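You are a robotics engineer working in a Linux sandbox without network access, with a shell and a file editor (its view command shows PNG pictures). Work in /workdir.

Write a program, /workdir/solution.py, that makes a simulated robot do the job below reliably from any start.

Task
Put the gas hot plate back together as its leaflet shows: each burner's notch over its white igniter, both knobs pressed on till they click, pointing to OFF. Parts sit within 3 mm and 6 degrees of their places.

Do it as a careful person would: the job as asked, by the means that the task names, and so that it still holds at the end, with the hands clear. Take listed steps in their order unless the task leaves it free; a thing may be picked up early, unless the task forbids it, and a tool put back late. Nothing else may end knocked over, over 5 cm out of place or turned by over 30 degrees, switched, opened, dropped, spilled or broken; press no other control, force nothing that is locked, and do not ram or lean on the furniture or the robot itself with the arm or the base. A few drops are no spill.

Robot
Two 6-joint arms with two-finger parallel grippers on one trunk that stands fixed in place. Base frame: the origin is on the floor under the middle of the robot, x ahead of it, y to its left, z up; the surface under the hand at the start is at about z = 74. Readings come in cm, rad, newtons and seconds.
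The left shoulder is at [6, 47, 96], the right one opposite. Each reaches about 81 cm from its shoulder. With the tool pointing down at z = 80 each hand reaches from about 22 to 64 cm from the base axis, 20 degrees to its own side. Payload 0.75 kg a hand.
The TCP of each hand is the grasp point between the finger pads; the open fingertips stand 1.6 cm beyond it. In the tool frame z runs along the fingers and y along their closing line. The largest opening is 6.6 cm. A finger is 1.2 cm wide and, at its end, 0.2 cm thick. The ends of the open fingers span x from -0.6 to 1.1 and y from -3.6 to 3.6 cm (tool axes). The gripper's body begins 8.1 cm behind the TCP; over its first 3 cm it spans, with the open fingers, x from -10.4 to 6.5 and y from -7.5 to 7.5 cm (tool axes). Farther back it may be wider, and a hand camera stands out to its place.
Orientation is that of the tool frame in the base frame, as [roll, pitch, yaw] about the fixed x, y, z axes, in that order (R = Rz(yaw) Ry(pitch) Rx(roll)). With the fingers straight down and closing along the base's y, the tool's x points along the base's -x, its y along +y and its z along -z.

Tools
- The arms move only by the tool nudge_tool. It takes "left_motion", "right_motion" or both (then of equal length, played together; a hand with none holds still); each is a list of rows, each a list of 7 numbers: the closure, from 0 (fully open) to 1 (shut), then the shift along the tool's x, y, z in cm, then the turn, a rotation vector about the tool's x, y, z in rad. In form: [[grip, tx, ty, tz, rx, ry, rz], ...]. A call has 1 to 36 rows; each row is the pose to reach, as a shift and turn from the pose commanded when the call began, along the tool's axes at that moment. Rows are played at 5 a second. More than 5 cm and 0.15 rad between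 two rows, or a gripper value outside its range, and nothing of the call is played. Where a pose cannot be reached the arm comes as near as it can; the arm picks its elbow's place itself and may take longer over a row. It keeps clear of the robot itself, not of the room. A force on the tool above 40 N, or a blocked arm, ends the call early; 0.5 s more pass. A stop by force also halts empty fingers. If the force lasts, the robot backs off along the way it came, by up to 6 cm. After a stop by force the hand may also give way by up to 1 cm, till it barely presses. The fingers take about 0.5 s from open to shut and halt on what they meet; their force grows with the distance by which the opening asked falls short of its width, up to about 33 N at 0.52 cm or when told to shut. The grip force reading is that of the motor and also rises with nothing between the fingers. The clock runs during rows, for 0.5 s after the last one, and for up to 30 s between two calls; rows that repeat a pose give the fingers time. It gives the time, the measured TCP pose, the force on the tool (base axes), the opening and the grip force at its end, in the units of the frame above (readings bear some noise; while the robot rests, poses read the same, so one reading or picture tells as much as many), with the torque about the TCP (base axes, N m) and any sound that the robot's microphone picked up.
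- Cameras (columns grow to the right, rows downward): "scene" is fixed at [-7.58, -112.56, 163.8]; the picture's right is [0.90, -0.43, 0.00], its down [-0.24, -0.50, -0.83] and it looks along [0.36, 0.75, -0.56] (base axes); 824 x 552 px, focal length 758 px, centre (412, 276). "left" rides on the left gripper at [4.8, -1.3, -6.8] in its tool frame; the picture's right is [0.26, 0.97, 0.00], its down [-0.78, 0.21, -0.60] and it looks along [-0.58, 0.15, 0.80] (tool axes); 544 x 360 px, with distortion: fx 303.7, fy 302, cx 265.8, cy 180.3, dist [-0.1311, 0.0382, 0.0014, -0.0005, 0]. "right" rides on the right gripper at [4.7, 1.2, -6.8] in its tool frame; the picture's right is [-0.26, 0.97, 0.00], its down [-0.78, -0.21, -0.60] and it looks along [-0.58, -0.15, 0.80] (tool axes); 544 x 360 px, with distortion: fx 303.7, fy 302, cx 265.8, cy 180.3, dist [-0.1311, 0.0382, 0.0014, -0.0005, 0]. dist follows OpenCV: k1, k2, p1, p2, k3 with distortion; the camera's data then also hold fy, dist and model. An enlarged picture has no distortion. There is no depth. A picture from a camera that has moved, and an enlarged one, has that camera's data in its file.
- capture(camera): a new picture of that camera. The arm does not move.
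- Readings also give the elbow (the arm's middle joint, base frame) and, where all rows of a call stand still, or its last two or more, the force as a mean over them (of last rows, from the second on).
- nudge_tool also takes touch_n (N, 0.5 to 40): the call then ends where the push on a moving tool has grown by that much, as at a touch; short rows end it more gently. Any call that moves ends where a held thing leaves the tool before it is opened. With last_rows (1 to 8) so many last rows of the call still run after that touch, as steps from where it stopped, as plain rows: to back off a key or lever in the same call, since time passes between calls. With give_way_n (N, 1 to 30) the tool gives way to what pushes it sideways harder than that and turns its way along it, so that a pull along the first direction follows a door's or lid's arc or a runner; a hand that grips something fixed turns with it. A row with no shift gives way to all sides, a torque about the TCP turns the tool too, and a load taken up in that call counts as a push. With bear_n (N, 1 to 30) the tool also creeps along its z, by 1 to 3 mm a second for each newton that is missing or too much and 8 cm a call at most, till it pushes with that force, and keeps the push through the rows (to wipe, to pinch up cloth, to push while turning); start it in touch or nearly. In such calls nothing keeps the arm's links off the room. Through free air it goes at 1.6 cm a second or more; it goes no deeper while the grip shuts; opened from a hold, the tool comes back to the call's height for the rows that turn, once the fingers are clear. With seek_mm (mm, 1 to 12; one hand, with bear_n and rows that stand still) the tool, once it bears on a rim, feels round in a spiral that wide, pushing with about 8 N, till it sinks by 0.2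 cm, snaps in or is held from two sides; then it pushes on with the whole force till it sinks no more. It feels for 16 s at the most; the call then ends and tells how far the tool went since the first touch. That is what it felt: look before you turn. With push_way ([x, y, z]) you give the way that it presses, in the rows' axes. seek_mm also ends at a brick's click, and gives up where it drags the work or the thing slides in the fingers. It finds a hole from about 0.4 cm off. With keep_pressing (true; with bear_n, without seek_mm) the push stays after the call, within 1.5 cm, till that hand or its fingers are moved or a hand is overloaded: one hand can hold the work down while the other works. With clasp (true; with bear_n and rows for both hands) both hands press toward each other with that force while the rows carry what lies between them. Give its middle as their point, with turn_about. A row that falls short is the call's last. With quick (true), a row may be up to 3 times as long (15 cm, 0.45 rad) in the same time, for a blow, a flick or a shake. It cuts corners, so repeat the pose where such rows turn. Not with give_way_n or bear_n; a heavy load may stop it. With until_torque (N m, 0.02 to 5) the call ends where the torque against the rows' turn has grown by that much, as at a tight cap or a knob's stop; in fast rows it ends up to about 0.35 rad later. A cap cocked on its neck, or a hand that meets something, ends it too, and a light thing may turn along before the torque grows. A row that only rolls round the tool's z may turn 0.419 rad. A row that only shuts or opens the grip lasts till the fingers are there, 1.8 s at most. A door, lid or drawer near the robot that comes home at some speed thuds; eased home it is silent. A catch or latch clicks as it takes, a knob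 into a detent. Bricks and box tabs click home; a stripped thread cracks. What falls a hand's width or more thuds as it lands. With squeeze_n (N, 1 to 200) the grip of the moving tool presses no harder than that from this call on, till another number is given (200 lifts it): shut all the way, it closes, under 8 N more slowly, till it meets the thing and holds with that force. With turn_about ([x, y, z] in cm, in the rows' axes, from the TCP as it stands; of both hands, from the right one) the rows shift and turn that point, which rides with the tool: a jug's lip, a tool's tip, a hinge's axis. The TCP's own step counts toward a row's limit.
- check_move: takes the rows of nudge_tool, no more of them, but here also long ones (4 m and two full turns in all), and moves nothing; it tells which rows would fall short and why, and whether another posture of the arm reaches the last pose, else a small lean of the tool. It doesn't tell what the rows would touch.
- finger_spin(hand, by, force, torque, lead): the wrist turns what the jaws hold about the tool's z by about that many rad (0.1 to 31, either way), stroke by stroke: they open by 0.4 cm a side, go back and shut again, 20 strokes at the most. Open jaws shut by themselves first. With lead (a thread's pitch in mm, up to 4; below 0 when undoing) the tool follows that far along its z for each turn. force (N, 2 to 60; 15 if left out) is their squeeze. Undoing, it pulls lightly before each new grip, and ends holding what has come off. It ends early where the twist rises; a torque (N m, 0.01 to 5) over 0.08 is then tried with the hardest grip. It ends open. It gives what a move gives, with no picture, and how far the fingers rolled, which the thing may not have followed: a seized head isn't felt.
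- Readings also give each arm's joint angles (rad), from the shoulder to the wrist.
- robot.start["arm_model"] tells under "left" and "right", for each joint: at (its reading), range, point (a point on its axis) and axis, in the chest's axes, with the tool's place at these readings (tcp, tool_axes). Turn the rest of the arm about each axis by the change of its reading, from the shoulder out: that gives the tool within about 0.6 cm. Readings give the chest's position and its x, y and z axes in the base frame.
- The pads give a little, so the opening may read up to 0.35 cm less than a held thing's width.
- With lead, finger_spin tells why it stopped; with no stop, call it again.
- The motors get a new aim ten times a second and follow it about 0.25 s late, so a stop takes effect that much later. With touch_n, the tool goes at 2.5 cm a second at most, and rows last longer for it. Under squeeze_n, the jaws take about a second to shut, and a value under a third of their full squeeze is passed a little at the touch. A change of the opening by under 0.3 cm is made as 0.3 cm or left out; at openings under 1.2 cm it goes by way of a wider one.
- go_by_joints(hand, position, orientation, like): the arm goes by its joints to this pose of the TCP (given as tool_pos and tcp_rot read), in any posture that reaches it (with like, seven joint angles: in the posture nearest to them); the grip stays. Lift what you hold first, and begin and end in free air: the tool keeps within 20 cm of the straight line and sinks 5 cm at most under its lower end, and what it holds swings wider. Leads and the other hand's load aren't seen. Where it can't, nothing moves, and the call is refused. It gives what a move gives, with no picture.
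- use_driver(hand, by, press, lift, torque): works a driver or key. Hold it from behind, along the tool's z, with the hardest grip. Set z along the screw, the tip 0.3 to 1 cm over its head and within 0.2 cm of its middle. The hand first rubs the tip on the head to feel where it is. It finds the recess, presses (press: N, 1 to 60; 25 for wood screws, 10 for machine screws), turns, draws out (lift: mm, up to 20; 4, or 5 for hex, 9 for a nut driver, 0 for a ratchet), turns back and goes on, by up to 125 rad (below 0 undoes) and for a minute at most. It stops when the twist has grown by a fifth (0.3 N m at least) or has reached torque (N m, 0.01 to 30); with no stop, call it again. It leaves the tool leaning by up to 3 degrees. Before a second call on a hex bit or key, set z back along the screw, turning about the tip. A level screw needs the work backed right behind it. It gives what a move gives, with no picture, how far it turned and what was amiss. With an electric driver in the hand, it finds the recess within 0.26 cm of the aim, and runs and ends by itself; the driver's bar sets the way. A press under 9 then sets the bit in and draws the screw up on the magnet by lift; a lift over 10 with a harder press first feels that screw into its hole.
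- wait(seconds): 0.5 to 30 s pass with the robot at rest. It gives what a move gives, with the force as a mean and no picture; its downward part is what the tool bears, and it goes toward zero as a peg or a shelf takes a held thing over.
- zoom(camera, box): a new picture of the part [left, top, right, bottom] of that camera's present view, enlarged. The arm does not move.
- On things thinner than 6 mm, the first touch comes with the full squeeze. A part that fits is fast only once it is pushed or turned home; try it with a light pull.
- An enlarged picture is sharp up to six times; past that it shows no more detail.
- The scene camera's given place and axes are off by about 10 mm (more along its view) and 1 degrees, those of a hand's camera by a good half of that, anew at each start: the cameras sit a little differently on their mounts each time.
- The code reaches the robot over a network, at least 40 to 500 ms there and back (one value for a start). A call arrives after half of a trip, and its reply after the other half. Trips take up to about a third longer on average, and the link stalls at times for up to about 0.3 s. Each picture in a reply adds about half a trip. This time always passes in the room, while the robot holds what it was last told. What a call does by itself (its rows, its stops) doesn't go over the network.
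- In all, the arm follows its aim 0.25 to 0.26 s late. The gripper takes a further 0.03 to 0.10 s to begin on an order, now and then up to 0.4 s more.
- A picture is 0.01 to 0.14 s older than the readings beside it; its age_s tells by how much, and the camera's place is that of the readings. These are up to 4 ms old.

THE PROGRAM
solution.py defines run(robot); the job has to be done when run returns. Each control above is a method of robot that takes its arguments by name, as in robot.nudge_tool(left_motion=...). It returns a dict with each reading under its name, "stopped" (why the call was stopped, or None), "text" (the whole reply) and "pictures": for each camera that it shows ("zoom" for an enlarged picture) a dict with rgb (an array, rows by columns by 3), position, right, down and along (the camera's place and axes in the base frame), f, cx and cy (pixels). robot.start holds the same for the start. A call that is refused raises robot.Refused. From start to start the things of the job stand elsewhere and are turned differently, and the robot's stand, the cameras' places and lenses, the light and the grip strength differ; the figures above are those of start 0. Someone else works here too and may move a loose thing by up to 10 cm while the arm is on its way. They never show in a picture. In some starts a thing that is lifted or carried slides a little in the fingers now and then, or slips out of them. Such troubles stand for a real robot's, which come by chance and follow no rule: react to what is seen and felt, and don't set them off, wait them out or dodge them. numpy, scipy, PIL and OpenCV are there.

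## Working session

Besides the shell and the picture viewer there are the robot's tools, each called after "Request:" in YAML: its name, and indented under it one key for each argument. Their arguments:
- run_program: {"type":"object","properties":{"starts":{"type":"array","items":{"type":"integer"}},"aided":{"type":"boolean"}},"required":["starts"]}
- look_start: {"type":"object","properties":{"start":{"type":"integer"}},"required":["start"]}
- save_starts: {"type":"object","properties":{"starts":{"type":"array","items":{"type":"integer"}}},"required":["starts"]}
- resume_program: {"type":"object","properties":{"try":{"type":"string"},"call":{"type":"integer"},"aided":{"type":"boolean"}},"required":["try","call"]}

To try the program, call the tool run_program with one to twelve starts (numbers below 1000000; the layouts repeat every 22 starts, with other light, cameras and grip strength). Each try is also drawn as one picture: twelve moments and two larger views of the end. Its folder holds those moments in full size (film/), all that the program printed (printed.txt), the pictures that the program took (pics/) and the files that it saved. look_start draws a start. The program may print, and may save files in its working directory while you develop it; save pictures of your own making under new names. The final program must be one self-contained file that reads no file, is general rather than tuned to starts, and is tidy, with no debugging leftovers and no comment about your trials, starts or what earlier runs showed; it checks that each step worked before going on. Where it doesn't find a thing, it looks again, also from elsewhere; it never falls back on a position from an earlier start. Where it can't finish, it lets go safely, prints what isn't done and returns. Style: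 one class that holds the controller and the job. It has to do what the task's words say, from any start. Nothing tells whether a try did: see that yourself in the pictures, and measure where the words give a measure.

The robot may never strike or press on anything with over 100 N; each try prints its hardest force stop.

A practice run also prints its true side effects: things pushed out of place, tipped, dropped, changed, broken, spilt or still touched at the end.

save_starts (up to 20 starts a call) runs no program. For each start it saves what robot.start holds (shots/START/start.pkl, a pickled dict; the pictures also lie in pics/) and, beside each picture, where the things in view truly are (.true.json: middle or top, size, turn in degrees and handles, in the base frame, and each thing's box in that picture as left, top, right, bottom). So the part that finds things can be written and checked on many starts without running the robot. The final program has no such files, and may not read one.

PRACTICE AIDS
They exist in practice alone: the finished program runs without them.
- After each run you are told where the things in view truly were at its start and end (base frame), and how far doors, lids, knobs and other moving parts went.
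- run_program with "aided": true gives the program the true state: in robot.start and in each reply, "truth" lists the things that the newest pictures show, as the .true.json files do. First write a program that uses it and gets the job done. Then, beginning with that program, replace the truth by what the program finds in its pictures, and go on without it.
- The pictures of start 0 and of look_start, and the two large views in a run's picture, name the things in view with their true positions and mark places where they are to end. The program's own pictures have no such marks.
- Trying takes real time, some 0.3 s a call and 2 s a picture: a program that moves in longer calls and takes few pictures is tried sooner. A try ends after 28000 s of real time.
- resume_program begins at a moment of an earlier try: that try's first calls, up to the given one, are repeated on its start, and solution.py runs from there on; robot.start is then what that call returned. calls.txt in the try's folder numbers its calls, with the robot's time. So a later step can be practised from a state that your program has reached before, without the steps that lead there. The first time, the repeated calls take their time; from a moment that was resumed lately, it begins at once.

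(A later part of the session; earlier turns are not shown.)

```bash
cd /workdir; sed -n 1,440p src/e_job.py
```

```text
# ---------------------------------------------------------------- the job

UP = np.array([0.0, 0.0, 1.0])
PAD = shift(PAD_X, 0, 1.0)
RUN_UP = DEG * np.array([0.7, 1.6, 1.5, 1.2, 1.6, 1.2])
SEEN, CLEAR = 0.55, 0.78


def log(*a): #DBG
    with open("log.txt", "a") as f: print(*a, file=f) #DBG
class Trouble(Exception):
    """A step did not go as planned."""


class Stopped(Trouble):
    """The robot ended a motion on its force reading, which the joints' friction alone can bring about."""


class Moved(Trouble):
    """A thing does not show where it was."""


def middle_of(part):
    return (part.pose @ shift(0, 0, part.kind.height / 2))[:3, 3]


def approach(part, grip):
    """The direction from which the hand comes down on a part, and how far off it lines up."""
    return part.pose[:3, Z] if tilt_of(part.pose) > 10 * DEG else UP, part.kind.height + 1 - min(grip.low, 1)


class HotPlateJob:
    """Drives both arms through the steps of the leaflet."""

    def __init__(self, robot):
        self.robot, self.state = robot, robot.start
        self.plate, self.board, self.parts = None, None, []
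        self.seats = [Record(kind=kind, pose=shift(0, y, 0) @ kind.seat, part=None, done=False, failed_grasps=[])
                      for kind, y in STEPS]
        self.clicks = 0
        self.arms = []
        for name, side in (("left", LEFT), ("right", RIGHT)):
            arm = Record(name=name, side=side, offsets=np.zeros(6), base=np.zeros(3), mount=MOUNT[side],
                         opening=FULL_OPENING, part=None, lag=np.zeros(6), sense=np.ones(6), up=UP,
                         in_step=False, parked=False)
            self.read(arm)
            arm.aim = arm.joints
            self.arms.append(arm)

    # ------------------------------------------------------------ readings

    def read(self, arm):
        pose = shift(*self.state[f"{arm.name}_tool_pos"])
        pose[:3, :3] = Rotation.from_euler("xyz", self.state[f"{arm.name}_tcp_rot"]).as_matrix()
        arm.joints, arm.width = inverse(arm.side, pose), self.state[f"{arm.name}_grip_width"]

    @staticmethod
    def tool_at(arm, joints):
        return shift(*arm.base) @ forward(arm.side, joints + arm.offsets)

    def tool(self, arm):
        """Where the tool truly is."""
        return self.tool_at(arm, arm.joints)

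    @staticmethod
    def solve(arm, tool):
        """The joint readings at which the tool is truly at this pose."""
        return inverse(arm.side, shift(*-arm.base) @ tool) - arm.offsets

    def look(self, arm, around=None, radius=0.0):
        """A picture from the hand camera, enlarged around a point if one is given."""
        if around is None:
            picture = self.robot.capture(camera=arm.name)["pictures"][arm.name]
        else:
            local = apply(inv(self.tool(arm) @ arm.mount), around[None])[0]
            size = np.array(arm.size[::-1])
            half = size / 2 * np.clip(2 * radius * arm.lens.focal[1] / max(local[Z], 1) / size[1], 0.36, 0.98)
            middle = np.clip(project(arm.lens, local), half, size - half)
            box = np.r_[middle - half, middle + half]
            picture = self.robot.zoom(camera=arm.name, box=box.round().astype(int).tolist())["pictures"]["zoom"]
        lens = Record(focal=np.array([picture["f"], picture.get("fy", picture["f"])]),
                      centre=np.array([picture["cx"], picture["cy"]]) - 0.5,
                      distortion=np.array(picture.get("dist", np.zeros(5)), float))
        image = np.float32(picture["rgb"])
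        if around is None:
            arm.lens, arm.size = lens, image.shape[:2]
        return Record(image=image, lens=lens, pose=self.tool(arm) @ arm.mount, arm=arm, joints=arm.joints,
                      free=free_of_fingers(image.shape, lens, arm.mount, arm.width))

    # ------------------------------------------------------------ motion

    def play(self, arm, waypoints):
        """Runs the arm through these joint angles, in rows short enough for the robot."""
        path = [arm.aim]
        for joints in waypoints:
            poses = forward(arm.side, np.linspace(path[-1], joints, 9))
            moves = 8 * to_vector(inv(poses[:-1]) @ poses[1:])
            rows = 1 + int(max(norm(moves[:, :3], axis=1).max() / 3.5, norm(moves[:, 3:], axis=1).max() / 0.12))
            path += list(np.linspace(path[-1], joints, rows + 1)[1:])
        closure = 1 - arm.opening / FULL_OPENING
        arm.parked = False
        for first in range(0, len(path) - 1, 30):
            stretch = np.array(path[first:first + 31])
            poses = forward(arm.side, stretch)
            rows = [[closure, *row] for row in to_vector(inv(poses[0]) @ poses[1:]).tolist()]
            self.state = self.robot.nudge_tool(**{f"{arm.name}_motion": rows})
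            self.read(arm)
            self.clicks += bool(re.search("heard.*(snap|click)", self.state["text"]))
            if "heard" in self.state["text"]: log("      " + re.search("heard.*", self.state["text"])[0]) #DBG
            miss, stopped = to_vector(inv(poses[-1]) @ forward(arm.side, arm.joints)), self.state["stopped"]
            if stopped or norm(miss[:3]) > 8 or norm(miss[3:]) > 0.2:
                log("      STOP", stopped, arm.joints.round(2), self.state[arm.name + "_ft_force"], sys._getframe(1).f_code.co_name, sys._getframe(2).f_code.co_name) #DBG
                arm.aim, arm.in_step = arm.joints, False
                if arm.part and stopped and "left the tool" in stopped:
                    self.note_release(arm)
                if stopped and "force" in stopped:
                    raise Stopped(f"the {arm.name} arm was stopped by force")
                raise Trouble(f"the {arm.name} arm stopped: {stopped or 'it fell short'}")
            arm.aim = stretch[-1]

    def get_in_step(self, arm):
        """Rows count from the robot's commanded pose; one absolute move makes that known again."""
        if not arm.in_step:
            pose = forward(arm.side, arm.aim)
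            self.state = self.robot.go_by_joints(
                hand=arm.name, position=pose[:3, 3].tolist(), like=np.insert(arm.aim, 2, 0).tolist(),
                orientation=Rotation.from_matrix(pose[:3, :3]).as_euler("xyz").tolist())
            self.read(arm)
            arm.in_step = not self.state["stopped"]

    def set_opening(self, arm, opening):
        arm.opening = min(opening, FULL_OPENING)
        self.play(arm, [arm.aim] * 3)

    def travel(self, arm, tool):
        """Brings the tool to a pose through free air, with the other arm out of the way."""
        for other in self.arms:
            if other is not arm and not other.parked:
                self.park(other)
        self.fly(arm, self.solve(arm, tool))

    def park(self, arm):
        self.fly(arm, inverse(arm.side, shift(27, -55 * arm.side, 104) @ hand_pose(np.pi, 0)))
        arm.parked = True

    def fly(self, arm, joints):
        """Goes to a posture, lifting the shoulder wherever things are near.

        With a heavy part the shoulder goes up first, rests on the way across and comes down last.
        """
        hull = hand_hull(arm.side, arm.width)[0]
        if arm.part:
            hull = np.vstack([hull, apply(inv(arm.grasp), arm.part.kind.shape.edges[::5, :3])])
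        heights, band = self.flying_heights(), FRICTION * [0, 1, 1, 0, 0, 0]
        for attempt in range(12):
            path = np.linspace(arm.joints, joints, 2 + int(np.abs(joints - arm.joints) @ [25, 25, 15, 8, 8, 6]))
            for _ in range(3):
                points = apply(self.tool_at(arm, path), hull)
                lever = norm(points[..., :2] - shoulder(arm.side)[:2], axis=-1)
                lacking = (heights[cells_of(points)] + min(attempt, 4) - points[..., Z]) / np.maximum(lever, 25)
                path[:, 1] -= maximum_filter1d(np.clip(lacking.max(1), 0, 0.2), 7)
                if self.laden(arm):
                    path[:, 1] = path[:, 1].min()
            across = path - band
            if self.laden(arm):
                path[:, 2] -= 2 * DEG
                across = path + band * np.sign(joints[2] - arm.joints[2])
            with suppress(Stopped):
                self.play(arm, [*[path[0] - band] * 3, *across, across[-1], *[joints + band] * 3] - self.sag(arm))
                return self.get_in_step(arm)
        raise Trouble(f"the {arm.name} arm is blocked")

    @staticmethod
    def laden(arm):
        return arm.part is not None and arm.part.kind is GRATE

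    def overloaded(self, arm):
        return self.laden(arm) and too_far_to_lift(arm.joints)

    def sag(self, arm):
        return SAG + HEAVY_SAG * self.laden(arm)

    def lead(self, arm, direction):
        """How far the aim must lie ahead of the joints: going down (1), at rest (0) or going up (-1)."""
        return direction * arm.sense * FRICTION - self.sag(arm) + arm.lag

    def line_up(self, arm, goal):
        """Comes down on a tool pose with a run-up, so that each joint's friction always acts the same way."""
        joints = self.solve(arm, goal)
        start = joints - arm.sense * RUN_UP
        aims = np.vstack([[start + self.lead(arm, -1)] * 4, np.linspace(start, joints, 11) + self.lead(arm, 1)])
        if self.overloaded(arm):
            aims[:, 1] = np.maximum(aims[:, 1], arm.joints[1] - 3.2 * DEG)
        self.play(arm, aims)
        return joints - arm.joints

    def settle_over(self, arm, target, probes, tolerance):
        """Lines the tool up until the probes (tool frame) lie over their places.

        target() looks and gives the tool pose that is wanted; the last one is returned.
        """
        goal, arm.lag = target(), np.zeros(6)
        arm.sense = np.where(self.solve(arm, shift(*-arm.up) @ goal) < self.solve(arm, goal), -1, 1)
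        arm.sense[[1, 2, 4]] = 1, 1, -1
        for attempt in range(10):
            if self.solve(arm, goal)[2] < JOINT_LOW[2] + 0.3:
                break
            with suppress(Stopped):
                error = self.line_up(arm, goal)
                goal = target()
                miss = norm(np.cross(apply(self.tool(arm), probes) - apply(goal, probes), arm.up), axis=1).max()
                log(f"      settle {attempt} miss {miss:.2f} h {self.height_over(arm, goal):.2f} err", np.round(error / DEG, 2)) #DBG
                height = self.height_over(arm, goal)
                if miss < tolerance * (1 + 0.15 * attempt) and (-0.45 < height or self.overloaded(arm)) and height < 0.45:
                    return goal
                arm.lag = np.clip(arm.lag + error * (0.4 if attempt else 0.7), -2 * DEG, 2 * DEG)
        raise Trouble(f"the {arm.name} hand could not be lined up")

    def glide(self, arm, goal, heights, direction):
        """Moves the tool along its way of approach, to these heights over a pose."""
        self.play(arm, self.solve(arm, shift(*np.outer(arm.up, heights)) @ goal) + self.lead(arm, direction))

    def height_over(self, arm, goal):
        return (self.tool(arm) - goal)[:3, 3] @ arm.up

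    def aimed_height(self, arm, goal):
        return (self.tool_at(arm, arm.aim - self.lead(arm, 1)) - goal)[:3, 3] @ arm.up

    def lower(self, arm, goal, beyond=0.5):
        """Lowers the tool onto a pose, aiming at most so far beyond it; gives the height that is left."""
        aim = self.aimed_height(arm, goal)
        limit = aim - self.height_over(arm, goal) - beyond
        with suppress(Stopped):
            while aim > limit and self.height_over(arm, goal) > 0.07:
                end = max(aim - max(self.height_over(arm, goal) - 0.12, 0.2), limit)
                self.glide(arm, goal, np.linspace(aim, end, 2 + int((aim - end) / 0.25))[1:], 1)
                aim = end
                log("      lower", round(aim, 2), (self.tool(arm) - goal)[:3, 3].round(2), self.state[arm.name + "_ft_force"]) #DBG
        return self.height_over(arm, goal)

    def press(self, arm, goal):
        """Pushes ever harder until a click is heard."""
        aim, clicks = self.aimed_height(arm, goal), self.clicks
        with suppress(Stopped):
            while aim > -3.5 and self.clicks == clicks:
                aim -= 0.3
                self.glide(arm, goal, [aim + 0.15, aim], 1)
                log("      press", round(aim, 2), (self.tool(arm) - goal)[:3, 3].round(2), self.state[arm.name + "_ft_force"]) #DBG

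    def rise(self, arm, height):
        if self.overloaded(arm):
            return None
        goal = shift(*height * arm.up) @ self.tool(arm)
        for _ in range(4):
            with suppress(Stopped):
                start = min(self.height_over(arm, goal), 0)
                return self.glide(arm, goal, np.linspace(start, 0, 2 + int(-start / 0.5)), -1)
        raise Trouble(f"the {arm.name} hand is stuck")

    # ------------------------------------------------------------ room

    def terrain(self, without=None):
        """Map of the height of the things on the table, the leaflets behind it and the robot's platform."""
        heights = np.full(MAP_X.shape, self.board[Z, 3])
        if without is not None:
            up, origin = without.pose[:3, 2:].T
            underside = origin[Z] - ((MAP_X - origin[X]) * up[X] + (MAP_Y - origin[Y]) * up[Y]) / max(up[Z], 0.3)
            heights = np.where(distance_from(without.pose) < 6,
                               np.clip(underside, heights - BOARD_THICKNESS, heights), heights)
        leaflets = np.minimum(TABLE_Z + 2 * (MAP_X - self.board[X, 3] - BOARD_HALF[X] - 7), TABLE_Z + 28)
        heights = np.maximum.reduce([heights, leaflets, heights_of(PLATE, self.plate, 23)])
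        heights[MAP_X < PLATFORM_X] = PLATFORM_Z
        for part in self.parts:
            if part is not without and all(part is not arm.part for arm in self.arms):
                heights = np.maximum(heights, heights_of(part.kind.shape, part.pose, part.kind.radius + 2))
        return np.float32(heights)

    def flying_heights(self):
        if self.plate is None:
            return np.full(MAP_X.shape, TABLE_Z + 16)
        return np.maximum(widen(self.terrain(), 2.5) + 1.5, self.plate[Z, 3] + 0.5)

    def room(self, part):
        """The terrain for handling a part, widened a little and a lot."""
        heights = self.terrain(part)
        for seat in self.seats:
            heights[(distance_from(self.plate @ seat.pose) < 3.1) & (heights < self.plate[Z, 3] + 2.2)] = self.plate[Z, 3]
        return widen(heights, 0.25), widen(heights, 1.25)

    def tool_costs(self, arm, tools, opening, room, overload=0.0):
        """Cost of tool poses by posture and by the room for the hand; infinite where they won't do."""
        joints = self.solve(arm, tools)
        costs = strain(joints) + np.where(too_far_to_lift(joints), overload, 0)
        good = np.isfinite(costs)
        costs[good] += 0.5 * strain(self.solve(arm, shift(0, 0, 3) @ tools[good]))
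        hull, margins = hand_hull(arm.side, opening)
        extra = []
        for some in np.array_split(tools[good], good.sum() // 3000 + 1):
            points = apply(some, hull)
            cells, level = cells_of(points), points[..., Z] - margins
            tight, wide = ((level - heights[cells]).min(-1) for heights in room)
            extra.append(np.where(tight < 0, np.inf, np.clip(-2 * wide, 0, 2)))
        costs[good] += np.concatenate(extra)
        return costs

    def viewpoints(self, arm, point, distance):
        """Tool poses that aim the camera at a point from so far, their costs and their directions from it."""
        tools = hand_pose(*grid(DEG * np.arange(0, 360, 15), DEG * np.arange(-10, 61, 10)))
        sights = apply(tools @ arm.mount, np.array([[0, -0.15 * distance, distance]]))[:, 0]
        tools[:, :3, 3] = point - sights
        heights = self.flying_heights()
        costs = self.tool_costs(arm, tools, FULL_OPENING, (heights, heights))
        return tools, costs, unit((tools @ arm.mount)[:, :3, 3] - point)

    def look_from_above(self, point, distance, count=1, radius=None):
        """Pictures of a point by the empty hand that gets there best: from above, then from the side.

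        Near the table's edge the camera keeps to the robot's side, so that the dark floor isn't behind the point.
        """
        choices = [(arm, *self.viewpoints(arm, point, distance)) for arm in self.arms if not arm.part]
        arm, tools, costs, sights = min(choices, key=lambda choice: (
            choice[2] + 8 * (1 - choice[3][:, Z])).min() + 0.3 * choice[0].parked)
        costs = costs + 4 * np.maximum(sights[:, X], 0) * (point[X] < self.board[X, 3] - 0.8 * BOARD_HALF[X])
        first = (costs + 8 * (1 - sights[:, Z])).argmin()
        second = (costs + 6 * np.abs(norm(sights - sights[first], axis=1) - 0.6)).argmin()
        views = []
        for index in [first, second][:count]:
            if np.isfinite(costs[index]):
                self.travel(arm, tools[index])
                views.append(self.look(arm, point, radius) if radius else self.look(arm))
        return views

    # ------------------------------------------------------------ the hot plate, and calibration on it

    def find_hot_plate(self):
        """Looks over the table with either hand until the plate shows; gives its pose."""
        top = TABLE_Z + BOARD_THICKNESS + PLATE_HEIGHT
        for x, y, heading in ((34, 14, 165), (38, 30, 180), (30, 4, 200), (40, 18, 130), (26, 20, 180)):
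            for arm in self.arms:
                if not arm.part:
                    self.travel(arm, shift(x, -arm.side * y, 106) @ hand_pose(-arm.side * heading * DEG, 0))
                    found = find_plate(self.look(arm), top)
                    if found.score > 0.65 and found.count > 200:
                        return shift(*found.pose[:3, 3]) @ turn(Z, yaw_of(found.pose))
        raise Trouble("the hot plate was not found")

    def find_mount(self, arm, images):
        arm.mount, score = fit_mount(arm.side, arm.lens, np.mean(images, 0))
        log("mount", arm.name, to_vector(inv(MOUNT[arm.side]) @ arm.mount).round(3), round(score, 2)) #DBG

    def sight_plate(self, arm):
        """The plate as the camera sees it from many postures of the arm."""
        seats = apply(self.plate, np.array([[x, y, 0] for x in (KNOB_X, BURNER_X) for y in (SEAT_Y, -SEAT_Y)]))
        seats = seats[np.argsort(norm(seats - shoulder(arm.side), axis=1))]
        postures = []
        for point, distance in ((seats[0], 30), (seats[1], 24), (seats[2], 27), (seats[:2].mean(0), 21)):
            tools, costs, _ = self.viewpoints(arm, point, distance)
            postures += list(self.solve(arm, tools[(costs < 4) & (tools[:, Z, 3] > self.plate[Z, 3] + 9)]))
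        chosen = [min(postures, key=lambda joints: abs(joints[5]))]
        while len(chosen) < 9:
            spread = norm((np.array(postures)[:, None] - chosen) * [4, 4, 2, 1.5, 1.5, 0.5], axis=2).min(1)
            chosen.append(postures[spread.argmax()])
        views, sightings = [], []
        for joints in sorted(chosen, key=lambda joints: joints[5]):
            self.travel(arm, self.tool_at(arm, joints))
            views.append(self.look(arm))
        self.find_mount(arm, [view.image for view in views])
        for view in views:
            view.pose = self.tool_at(arm, view.joints) @ arm.mount
            view.free = free_of_fingers(view.image.shape, view.lens, arm.mount, FULL_OPENING)
            found = fit(PLATE, slide_onto_edges(PLATE, self.plate, view, 60), [view],
                        [3, 3, 3, 0.1, 0.1, 0.1], (1.5, 1.2, *WIDE))
            if found.score < 0.6:
                found = find_plate(view, self.plate[Z, 3])
            log("   plate view", round(found.score, 2), found.count, to_vector(inv(self.plate) @ found.pose).round(2)) #DBG
            if found.score > 0.6 and found.count > 120:
                sightings.append((view, inv(view.pose) @ found.pose, found.certainty))
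        return sightings

    def calibrate(self):
        """Learns the plate's pose, each arm's joint offsets and each camera's place on its hand."""
        for _ in range(3):
            self.plate = self.find_hot_plate()
            self.board = self.board_under_plate()
            sightings = [self.sight_plate(arm) for arm in sorted(self.arms, key=lambda arm: arm.parked)]
            if min(map(len, sightings)) >= 5 and self.adjust(sum(sightings, [])) > 0.85:
                return
        raise Trouble("the arms could not be calibrated on the hot plate")

    def board_under_plate(self):
        """Where to look for the board: the plate stands toward its back."""
        return shift(-6.5, 0, -PLATE_HEIGHT) @ shift(*self.plate[:3, 3])

    def adjust(self, sightings):
        """Sets the plate's pose and the arms' errors to explain the sightings; gives the share explained."""
        plate, mounts = self.plate, [arm.mount for arm in self.arms]
        doubt = np.r_[5, 5, 5, 1, np.tile([0.03] * 6 + [0.25] * 3 + [0.03] * 3 + [0.004] * 3, 2)]
        noise = np.diag(np.square([0.04] * 3 + [0.002] * 3))
        weights = [inv(np.linalg.cholesky(inv(certainty + np.eye(6)) + noise)) for _, _, certainty in sightings]

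        def misfit(scaled):
            values = scaled * doubt
            self.plate = plate @ shift(*values[:3]) @ turn(Z, values[3])
            for arm, mount, own in zip(self.arms, mounts, values[4:].reshape(2, -1)):
                arm.offsets, arm.base, arm.mount = own[:6], own[6:9], from_vector(own[9:]) @ mount
            errors = [weight @ to_vector(inv(self.tool_at(view.arm, view.joints) @ view.arm.mount @ seen) @ self.plate)
                      for (view, seen, _), weight in zip(sightings, weights)]
            return np.concatenate([*errors, scaled])

        result = least_squares(misfit, np.zeros(len(doubt)), max_nfev=8)
        result = least_squares(misfit, result.x, loss="cauchy", f_scale=2.5, max_nfev=12)
        errors = misfit(result.x)[:-len(doubt)].reshape(-1, 6)
        log("calibrated", self.plate[:3, 3].round(2), round(yaw_of(self.plate) / DEG, 2), "rms", errors.std(0).round(2), len(errors)) #DBG
        for arm in self.arms: log("  ", (arm.offsets / DEG).round(2), arm.base.round(2)) #DBG
        return np.mean(norm(errors, axis=1) < 8)

    def plate_in(self, views):
        """The plate as these views show it, which takes out what is left of the arm's errors; None if it has moved."""
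        for reaches in (NARROW, WIDE):
            found = fit(PLATE, self.plate, views, [0.1] * 3 + [0.002] * 3, reaches, self.scenery())
            log(f"      plate {found.score:.2f} {found.count}", to_vector(inv(self.plate) @ found.pose).round(3)) #DBG
            if found.score > 0.45:
                return found.pose if found.count > 40 else self.plate
        return None

    def follow_plate(self):
        """Finds the plate again; what lies on it has gone along with it."""
        old, pose = self.plate, self.find_hot_plate()
        riders = [part for part in self.parts if part.pose[Z, 3] > old[Z, 3] - 1]
        self.plate = shift(0, 0, old[Z, 3] - pose[Z, 3]) @ pose
        for reaches in (None, WIDE):
            if reaches:
                views = [view for y in (-SEAT_Y, SEAT_Y) for view in self.look_from_above((pose @ shift(-3, y, 0))[:3, 3], 24)]
                self.plate = fit(PLATE, self.plate, views, [1, 1, 0.02, 1e-4, 1e-4, 0.05], reaches, self.scenery()).pose
            for part in riders:
                part.pose = self.plate @ inv(old) @ part.pose
            old = self.plate
        log("   FOLLOWED plate", self.plate[:3, 3].round(2), yaw_of(self.plate) / DEG) #DBG

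    # ------------------------------------------------------------ measuring the parts
```

```bash
cd /workdir; sed -n 441,890p src/e_job.py
```

```text
    def scenery(self, without=None):
        """Shapes that can hide or lie behind another."""
        things = [(part.kind.shape, part.pose) for part in self.parts if part is not without]
        return things if without is None else things + [(PLATE, self.plate)]

    def refit(self, part, views, guesses, doubt, pivot=np.eye(4)):
        """Fits a part from guesses (pose, reaches, bar); tells whether it was seen.

        A guess is only tried while no fit has reached its bar. Seen along its axis a part looks
        much alike at two tilts, so a fit that tips it must be clearly better.
        """
        near = [thing for thing in self.scenery(part) if norm((thing[1] - part.pose)[:3, 3]) < 32]
        best = Record(merit=-1)
        tried = 0 #DBG
        for pose, reaches, bar in guesses:
            if best.merit < bar:
                found = fit(part.kind.shape, pose, views, doubt, reaches, near, pivot)
                found.score *= min(found.count / 20, 1)
                found.merit = found.score - 0.9 * min(tilt_of(inv(part.pose) @ found.pose), 0.2)
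                best = max(best, found, key=lambda result: result.merit)
                tried += 1 #DBG
        self.dump(part, views, doubt, pivot, near, best) #DBG
        if best.score > SEEN:
            spin = yaw_of(inv(best.pose) @ part.pose) if part.kind.turns > 4 else 0
            part.pose = best.pose @ turn(Z, spin)
        self.show(views[-1], part, f"{part.kind.name} {best.score:.2f} {best.count} n{tried}") #DBG
        return best.score > SEEN

    def track(self, part, view, doubt):
        slid = slide_onto_edges(part.kind.shape, part.pose, view, 60)
        guesses = [(part.pose, NARROW, CLEAR), (part.pose, WIDE, CLEAR), (slid, WIDE, CLEAR)]
        return self.refit(part, [view], guesses, doubt)

    def study(self, part):
        """Looks closely at a part from two sides; gives the views, or None if it isn't there."""
        kind = part.kind
        views = self.look_from_above(middle_of(part), 17 + kind.radius, 2, kind.radius + 2)
        guesses = [(part.pose @ turn(Z, flip), WIDE, 1) for flip in ((0, np.pi) if kind is KNOB else (0,))]
        if not views or not self.refit(part, views, guesses, [1, 1, 1, 0.3, 0.3, 0.3]):
            return None
        if kind.material == BRASS:
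            part.pose = face_notch(kind, part.pose, views)
        level = tilt_of(part.pose) < (2 if kind is GRATE else 8) * DEG
        if level:
            part.pose = shift(*part.pose[:3, 3]) @ turn(Z, yaw_of(part.pose))
        doubt = [0.3, 0.3, 0.3, *[0.002 if level else 0.1] * 2, 0.1]
        return views if self.refit(part, views, [(part.pose, NARROW, CLEAR)], doubt) else None

    def measure_held(self, arm, view):
        """Learns how the part lies in the fingers."""
        part, tool, pivot = arm.part, self.tool(arm), arm.planned @ PAD

        def swung(*angles):
            return tool @ PAD @ from_vector(arm.slip + [0, 0, 0, *angles]) @ inv(pivot)

        part.pose = swung(0, 0, 0)
        guesses = [(part.pose, NARROW, CLEAR), *[(swung(0, 0, spin), WIDE, CLEAR) for spin in (0, 0.15, -0.15)]]
        guesses += [(swung(*tip, 0), WIDE, SEEN) for tip in ((0, 0.2), (0, -0.2), (0.2, 0), (-0.2, 0))]
        if not self.refit(part, [view], guesses, [0.2, 0.04, 0.2, 0.02, 0.025, 0.06], pivot):
            raise Trouble(f"the {part.kind.name} has slipped")
        arm.grasp = inv(part.pose) @ tool
        slip = to_vector(inv(PAD) @ inv(arm.grasp) @ pivot) * [1, 0, 1, 1, 1, 1]
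        log(f"      held width {arm.width}", to_vector(inv(PAD) @ inv(arm.grasp) @ pivot).round(3)) #DBG
        if norm((slip - arm.slip) * [1, 1, 1, 4, 4, 4]) > 0.3:
            arm.slip = slip

    def is_near(self, seat):
        return norm((self.plate @ seat.pose - seat.part.pose)[:3, 3]) < 3

    def is_seated(self, seat, views):
        """Whether the part, as just measured in these views, sits in its place."""
        kind, part = seat.kind, seat.part
        if not self.is_near(seat) or (plate := self.plate_in(views)) is None:
            return False
        error = inv(plate @ seat.pose) @ part.pose
        period = 2 * np.pi / kind.turns
        yaw = 0 if kind.turns > 4 else (yaw_of(error) + period / 2) % period - period / 2
        log(f"      seat error", error[:3, 3].round(2), f"tilt {tilt_of(error) / DEG:.1f} yaw {yaw / DEG:.1f}") #DBG
        return (norm(error[:2, 3]) < 0.24 and abs(error[Z, 3]) < 0.22 and tilt_of(error) < 3.5 * DEG
                and abs(yaw) < 4.8 * DEG and (kind is not KNOB or part.clicked))

    # ------------------------------------------------------------ searching

    def ground(self):
        """Map of the height at which a loose part would lie."""
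        return np.maximum(self.board[Z, 3], heights_of(PLATE_BODY, self.plate, 23))

    def table_top(self):
        return apply(inv(self.board), MAP_POINTS)[..., X] > -BOARD_HALF[X] - TABLE_BEFORE_BOARD

    def around_board(self, margin=4):
        return beyond_board(self.board, MAP_POINTS) < margin

    def survey(self, area, distance=31):
        """Pictures that between them show the area of the map."""
        views, unseen, ground = [], area.astype(np.float32), self.ground()
        for _ in range(12):
            if unseen.sum() < 0.02 * area.sum():
                break
            cell = np.unravel_index((cv2.blur(unseen, (81, 101)) * cv2.blur(unseen, (9, 9))).argmax(), unseen.shape)
            point = np.array([MAP_X[cell], MAP_Y[cell], ground[cell]])
            unseen[distance_from(shift(*point)) < 6] = 0
            for view in self.look_from_above(point, distance):
                views.append(view)
                unseen[from_above(view, ground, self.plate)[1] & (distance_from(view.pose) < 22)] = 0
        self.dump_survey(views) #DBG
        return views

    def take_stock(self):
        """Finds the board and the parts on it."""
        self.board = self.board_under_plate()
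        for distance in (31, 27):
            views = self.survey(self.around_board() & (self.ground() < self.plate[Z, 3] - 1), distance)
            board = find_board(views, self.plate)
            if board is not None:
                self.board = board
                return self.add_missing_parts(views, self.around_board())
        raise Trouble("the board was not found")

    def search(self, area, distance):
        self.add_missing_parts(self.survey(area & self.table_top(), distance), area)

    def is_missing(self, kind, pose=None):
        """Whether a part of this kind is still missing, and no known part explains what shows at the pose."""
        rivals = [part for part in self.parts if pose is not None and (part.kind is kind or (
            part.pose[Z, 3] < self.plate[Z, 3] - 1 and max(part.kind.radius, kind.radius) < PAN.radius))]
        return (sum(part.kind is kind for part in self.parts) < sum(seat.kind is kind for seat in self.seats)
                and all(norm((part.pose - pose)[:2, 3]) > kind.radius for part in rivals))

    def add_missing_parts(self, views, area):
        """Adds the parts that the views show; a likely spot that they leave in doubt gets a closer look."""
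        ground, table, spots = self.ground(), self.table_top(), []
        for kind in filter(self.is_missing, KINDS):
            colours = np.where(table[..., None], mosaic(views, ground + 0.65 * kind.height, self.plate), np.nan)
            likely = [spot for spot in likely_spots(kind, colours, self.plate, area & table) if self.is_missing(kind, spot)]
            spots += [(kind, shift(0, 0, ground[cells_of(spot[:3, 3])]) @ spot) for spot in likely[:5]]

        def add(spots, views):
            others = [(PLATE, self.plate), *self.scenery()]
            fits = [(kind, recognise(kind, spot, 1.5 if spot[Z, 3] > ground.min() + 1 else 0.25, views, others))
                    for kind, spot in spots]
            for kind, found in sorted(fits, key=lambda pair: -pair[1].score):
                if found.score > 0.62 and self.is_missing(kind, found.pose):
                    self.parts.append(Record(kind=kind, pose=found.pose, clicked=False))
                    log(f"   found {kind.name} {found.score:.2f}", found.pose[:3, 3].round(1), f"tilt {tilt_of(found.pose) / DEG:.0f} yaw {yaw_of(found.pose) / DEG:.0f}") #DBG

        add(spots, views)
        for kind, spot in spots:
            if self.is_missing(kind, spot):
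                log("   closer look", kind.name, spot[:3, 3]) #DBG
                add([(kind, spot)], self.look_from_above(spot[:3, 3], 20 + kind.radius))

    # ------------------------------------------------------------ planning

    def turned_seats(self, seat):
        return self.plate @ seat.pose @ turn(Z, np.arange(seat.kind.turns) * 2 * np.pi / seat.kind.turns)

    def free_spots(self, part):
        """Poses on the board where the part can be laid down."""
        kind = part.kind
        yaws = [0] if kind.turns > 4 else np.arange(12) * 30 * DEG / kind.turns
        x, y, yaw = grid(np.arange(-16, 17, 2), np.arange(-42, 43, 2.5), yaws)
        spots = self.board @ shift(x, y, 0) @ turn(Z, yaw)
        points = apply(spots, kind.shape.edges[::len(kind.shape.edges) // 120, :3])
        clear = widen(self.terrain(part), 1.25)[cells_of(points)] < self.board[Z, 3] + 0.1
        return spots[(clear & (beyond_board(self.board, points) < -0.4)).all(1)]

    def seat_costs(self, arm, seat, hands, opening, room):
        """Tool poses that seat a part held by each of the grasps, level or a little tipped, and their costs."""
        tips = np.reshape(seat.kind.tips, (-1, 1, 1))
        tools = (shift(0, 0, seat.kind.radius * tips) @ self.turned_seats(seat)[:, None] @ hands
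                 @ PAD @ turn(Y, tips) @ inv(PAD))
        costs = self.tool_costs(arm, tools, opening, room, 2 * (seat.kind is GRATE)) + 12 * tips
        return tools.reshape(-1, len(hands), 4, 4), costs.reshape(-1, len(hands))

    def take_costs(self, arm, seat, grip, room):
        """Cost of each grasp of a grip on the seat's part as it lies; those like a failed one cost more."""
        part = seat.part
        tools, (up, hover) = part.pose @ grip.hands, approach(part, grip)
        overload = 30 * (part.kind is GRATE and not self.is_near(seat))
        costs = grip.costs + np.maximum(self.tool_costs(arm, tools, grip.opening, room, overload),
                                        self.tool_costs(arm, shift(*hover * up) @ tools, FULL_OPENING, room))
        for failed_arm, tool in seat.failed_grasps:
            likeness = np.exp(-norm(to_vector(inv(tool) @ tools) * [0.2, 0.2, 0.2, 2, 2, 2], axis=1) ** 2)
            costs += 8 * likeness * (failed_arm is arm)
        return costs

    def plan(self, seat, regrasp_cost):
        """How to take a seat's part: the arm, the grip and the grasp, and the spot to set it down at first, if any."""
        part = seat.part
        room = self.room(part)
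        ways = [Record(arm=arm, grip=grip, take=self.take_costs(arm, seat, grip, room),
                       put=self.seat_costs(arm, seat, grip.hands, grip.opening, room)[1].min(0))
                for arm in self.arms for grip in part.kind.grips]
        options = [((way.take + way.put).min(), way, (way.take + way.put).argmin(), None) for way in ways]

        def by_way_of(spots, way, end):
            """Each of some good grasps for one end of the way, with its cost for each spot."""
            for index in np.argsort(end)[:150:len(end) // 400 + 1]:
                if np.isfinite(end[index]):
                    tools = shift(0, 0, -0.1) @ spots @ way.grip.hands[index]
                    yield index, end[index] + self.tool_costs(
                        way.arm, tools, way.grip.opening, room, 30 * (part.kind is GRATE))

        if min(option[0] for option in options) > regrasp_cost + 2 and len(spots := self.free_spots(part)):
            onward = np.full(len(spots), np.inf)
            for way in ways:
                for _, costs in by_way_of(spots, way, way.put + way.grip.costs):
                    onward = np.minimum(onward, costs)
            onward += regrasp_cost + 0.01 * norm((spots - part.pose)[:, :2, 3], axis=1)
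            options += [((costs + onward).min(), way, index, spots[(costs + onward).argmin()])
                        for way in ways for index, costs in by_way_of(spots, way, way.take)]
        cost, way, index, spot = min(options, key=lambda option: option[0])
        log(f"   plan cost {cost:.1f} {way.arm.name} w{way.grip.width} lean {np.arcsin(way.grip.hands[index][2, 0]) / DEG:.0f}", None if spot is None else spot[:2, 3], np.round([o[0] for o in options[:len(ways)]], 1)) #DBG
        if not np.isfinite(cost):
            raise Trouble(f"the {part.kind.name} cannot be brought to its place")
        return way.arm, way.grip, way.grip.hands[index], spot

    def room_for_held(self, arm):
        """The room with a little allowance, since a part never lies in the fingers quite as planned."""
        return [heights - 0.3 for heights in self.room(arm.part)]

    @staticmethod
    def best_for_held(arm, tools, costs):
        """The held part's pose at the best of these tool poses."""
        if not np.isfinite(costs).any():
            raise Trouble(f"the {arm.part.kind.name} cannot be put down as it is held")
        return tools.reshape(-1, 4, 4)[costs.argmin()] @ inv(arm.grasp)

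    # ------------------------------------------------------------ handling

    def pick(self, arm, part, grip, grasp):
        """Takes a part with the tool at this pose in its frame, and lifts it."""
        kind = part.kind
        arm.up, hover = approach(part, grip)

        def target():
            view = self.look(arm, middle_of(part), kind.radius + 1.5)
            if not self.track(part, view, [0.3, 0.3, 0.1, 0.004, 0.004, 0.03]):
                raise Moved(f"the {kind.name} is no longer where it lay")
            return shift(*hover * arm.up) @ part.pose @ grasp

        self.travel(arm, shift(0, 0, 1.5) @ shift(*hover * arm.up) @ part.pose @ grasp)
        goal = shift(*-hover * arm.up) @ self.settle_over(arm, target, PAD[None, :3, 3], 0.14)
        self.set_opening(arm, grip.opening)
        if self.lower(arm, goal) > 0.35:
            raise Trouble(f"the fingers did not get down around the {kind.name}")
        log("   at grasp", to_vector(inv(goal) @ self.tool(arm)).round(3)) #DBG
        slip = to_vector(inv(self.tool(arm) @ PAD) @ goal @ PAD) * [1, 0, 1, 0, 1, 0]
        self.set_opening(arm, 0)
        log("   width", arm.width) #DBG
        if abs(arm.width - grip.width) > 0.45:
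            raise Trouble(f"the fingers did not close on the {kind.name}")
        arm.part, arm.grip, arm.planned, arm.grasp, arm.slip, arm.up = part, grip, grasp, grasp, slip, UP
        part.clicked = False
        self.rise(arm, 3)
        self.measure_held(arm, self.look(arm))

    def hold_over(self, arm, seat):
        """Lines the held part up just over its seat; gives the tool pose that seats it."""
        kind = seat.kind
        hover = kind.entry + 0.8
        choices = self.seat_costs(arm, seat, arm.grasp[None], arm.grip.opening, self.room_for_held(arm))
        place = inv(self.plate) @ self.best_for_held(arm, *choices)
        log(f"   place tip {tilt_of(place) / DEG:.0f}", self.solve(arm, self.plate @ place @ arm.grasp).round(2)) #DBG

        def target():
            view = self.look(arm)
            self.measure_held(arm, view)
            plate = self.plate_in([view])
            if plate is None:
                raise Moved("the hot plate is no longer where it stood")
            return shift(0, 0, hover) @ plate @ place @ arm.grasp

        if not (self.overloaded(arm) and self.is_near(seat)):
            self.travel(arm, shift(0, 0, hover + 2.5) @ self.plate @ place @ arm.grasp)
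        radius = kind.radius if kind.turns <= 4 else 0
        probes = apply(inv(arm.grasp), ring(radius, 0, 4))
        return shift(0, 0, -hover) @ self.settle_over(arm, target, probes, 0.07 + 0.005 * radius)

    def put_on(self, arm, seat):
        """Sets the held part into its seat and lets go."""
        part = arm.part
        for _ in range(2):
            try:
                goal = self.hold_over(arm, seat)
            except Moved:
                self.follow_plate()
                goal = self.hold_over(arm, seat)
            clicks = self.clicks
            if self.lower(arm, goal, 0.7) < 0.28:
                if seat.kind is KNOB and self.clicks == clicks:
                    self.press(arm, goal)
                part.clicked = self.clicks > clicks
                self.release(arm)
                part.pose = self.plate @ seat.pose @ turn(Z, yaw_of(inv(self.plate @ seat.pose) @ part.pose))
                return
            log("   NOT IN") #DBG
            self.rise(arm, 2.5)
        raise Trouble(f"the {seat.kind.name} does not go into its place")

    def lay_down(self, arm, spot=None):
        """Lays the held part on the board, on the nearest free spot if none is given."""
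        if spot is None:
            tools = self.free_spots(arm.part) @ arm.grasp
            costs = self.tool_costs(arm, tools, arm.grip.opening, self.room_for_held(arm), 30 * self.laden(arm))
            spot = self.best_for_held(arm, tools, costs + 0.1 * norm((tools - self.tool(arm))[:, :2, 3], axis=1))
        goal = spot @ arm.grasp
        self.travel(arm, shift(0, 0, 4) @ goal)
        self.settle_over(arm, lambda: shift(0, 0, 1.5) @ goal, PAD[None, :3, 3], 0.4)
        self.lower(arm, shift(0, 0, -0.1) @ goal)
        self.release(arm)

    def set_down_here(self, arm):
        """Lowers the held part onto whatever lies under it."""
        points = apply(self.tool(arm) @ inv(arm.grasp), arm.part.kind.shape.edges[:, :3])
        gap = (points[:, Z] - self.terrain()[cells_of(points)]).min()
        self.lower(arm, shift(0, 0, -max(gap, 0)) @ self.tool(arm))

    def note_release(self, arm):
        arm.part.pose, arm.part = self.tool(arm) @ inv(arm.grasp), None

    def release(self, arm):
        """Takes the push out of the joints, lets go and draws the hand back."""
        opening = arm.grip.opening if arm.part else arm.width + 1
        if arm.part:
            self.note_release(arm)
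        with suppress(Stopped):
            self.play(arm, [arm.joints + self.lead(arm, 0)])
        self.set_opening(arm, opening)
        self.rise(arm, 4)
        self.set_opening(arm, FULL_OPENING)
        arm.up = UP

    def recover(self):
        """Leaves both hands empty, open and in free air."""
        for arm in self.arms:
            if arm.part and arm.width < arm.grip.width - 0.6:
                self.note_release(arm)
            with suppress(Trouble, self.robot.Refused):
                if arm.part and not self.overloaded(arm):
                    self.lay_down(arm)
            with suppress(Trouble, self.robot.Refused):
                if arm.part:
                    self.set_down_here(arm)
            with suppress(Trouble, self.robot.Refused):
                if arm.opening < FULL_OPENING:
                    self.release(arm)

    # ------------------------------------------------------------ the steps

    def find_part(self, seat):
        """Gives the seat the nearest part of its kind, measured afresh; returns the views, or None if there is none."""
        lost_at = None
        for distance in (27, 31, 24, 34, None):
            free = [part for part in self.parts if part.kind is seat.kind
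                    and all(other is seat or other.part is not part for other in self.seats)]
            if free:
                seat.part = min(free, key=lambda part: norm((part.pose - self.plate @ seat.pose)[:3, 3]))
                if views := self.study(seat.part):
                    return views
                lost_at = seat.part.pose if distance == 27 else None
                self.parts = [part for part in self.parts if part is not seat.part]
            if lost_at is not None:
                self.search(distance_from(lost_at) < 11 + seat.kind.radius, distance)
            elif distance:
                self.search(self.around_board(4 if distance > 26 else 8), distance)
            lost_at = None
        return None

    def check(self, arm, seat):
        """Whether the picture from where the hand let go shows the part in its seat."""
        view = self.look(arm)
        return self.track(seat.part, view, [0.3, 0.3, 0.3, 0.04, 0.04, 0.06]) and self.is_seated(seat, [view])

    def install(self, seat):
        """Carries out one step of the leaflet, trying again after any trouble; tells whether it is done."""
        regrasp_cost = 4
        for _ in range(9):
            try:
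                views = self.find_part(seat)
                if not views:
                    print(f"No {seat.kind.name} was found.")
                    return False
                if self.is_seated(seat, views):
                    return True
                arm, grip, grasp, spot = self.plan(seat, regrasp_cost)
                seat.failed_grasps.append((arm, seat.part.pose @ grasp))
                self.pick(arm, seat.part, grip, grasp)
                seat.failed_grasps.pop()
                if spot is not None:
                    self.lay_down(arm, spot)
                    regrasp_cost += 5
                    continue
                self.put_on(arm, seat)
                if self.check(arm, seat):
                    return True
                self.note("check failed") #DBG
            except (Trouble, self.robot.Refused) as trouble:
                print(f"Trying again: {trouble}.")
                log(f"   TROUBLE {trouble}") #DBG
                self.recover()
        return False

    def run(self):
        try:
            for arm in self.arms:
                self.park(arm)
            self.calibrate()
            self.take_stock()
            for seat in self.seats:
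                log("==", seat.kind.name, seat.pose[Y, 3], self.state["time"]) #DBG
                seat.done = self.install(seat)
                if not seat.done:
                    break
        except (Trouble, self.robot.Refused) as trouble:
            print(trouble)
        self.recover()
        for arm in self.arms:
            with suppress(Trouble, self.robot.Refused):
                self.park(arm)
        left = [seat.kind.name for seat in self.seats if not seat.done]
        print("Not done: " + ", ".join(left) if left else "The hot plate is together.")
    def note(self, text): #DBG
        log("   NOTE", text); print(text) #DBG
    def show(self, view, part, text): #DBG
        self.shown = getattr(self, "shown", 0) + 1 #DBG
        log(f"      [fit{self.shown}] {text}", part.pose[:3, 3].round(2), f"tilt {tilt_of(part.pose) / DEG:.1f} yaw {yaw_of(part.pose) / DEG:.1f}") #DBG
    def pack(self, views): #DBG
        return [dict(png=cv2.imencode(".png", np.uint8(v.image))[1], lens=v.lens, pose=v.pose, free=np.packbits(v.free), mount=v.arm.mount, width=v.arm.width) for v in views] #DBG
    def dump(self, part, views, doubt, pivot, near, found): #DBG
        names = lambda shape: next((k.name for k, _ in STEPS if k.shape is shape), "plate") #DBG
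        pickle.dump(dict(kind=part.kind.name, guess=part.pose, views=self.pack(views), doubt=doubt, pivot=pivot, near=[(names(a), b) for a, b in near], found=found), open(f"fit{getattr(self, 'shown', 0) + 1:03d}.pkl", "wb")) #DBG
    def dump_survey(self, views): #DBG
        self.surveys = getattr(self, "surveys", 0) + 1 #DBG
        log("   SURVEY", self.surveys, len(views)) #DBG
        pickle.dump(dict(views=self.pack(views), plate=self.plate, parts=[(p.kind.name, p.pose) for p in self.parts], board=self.board), open(f"survey{self.surveys}.pkl", "wb")) #DBG


def run(robot):
    np.set_printoptions(precision=3, suppress=True, linewidth=170) #DBG
    HotPlateJob(robot).run()
```

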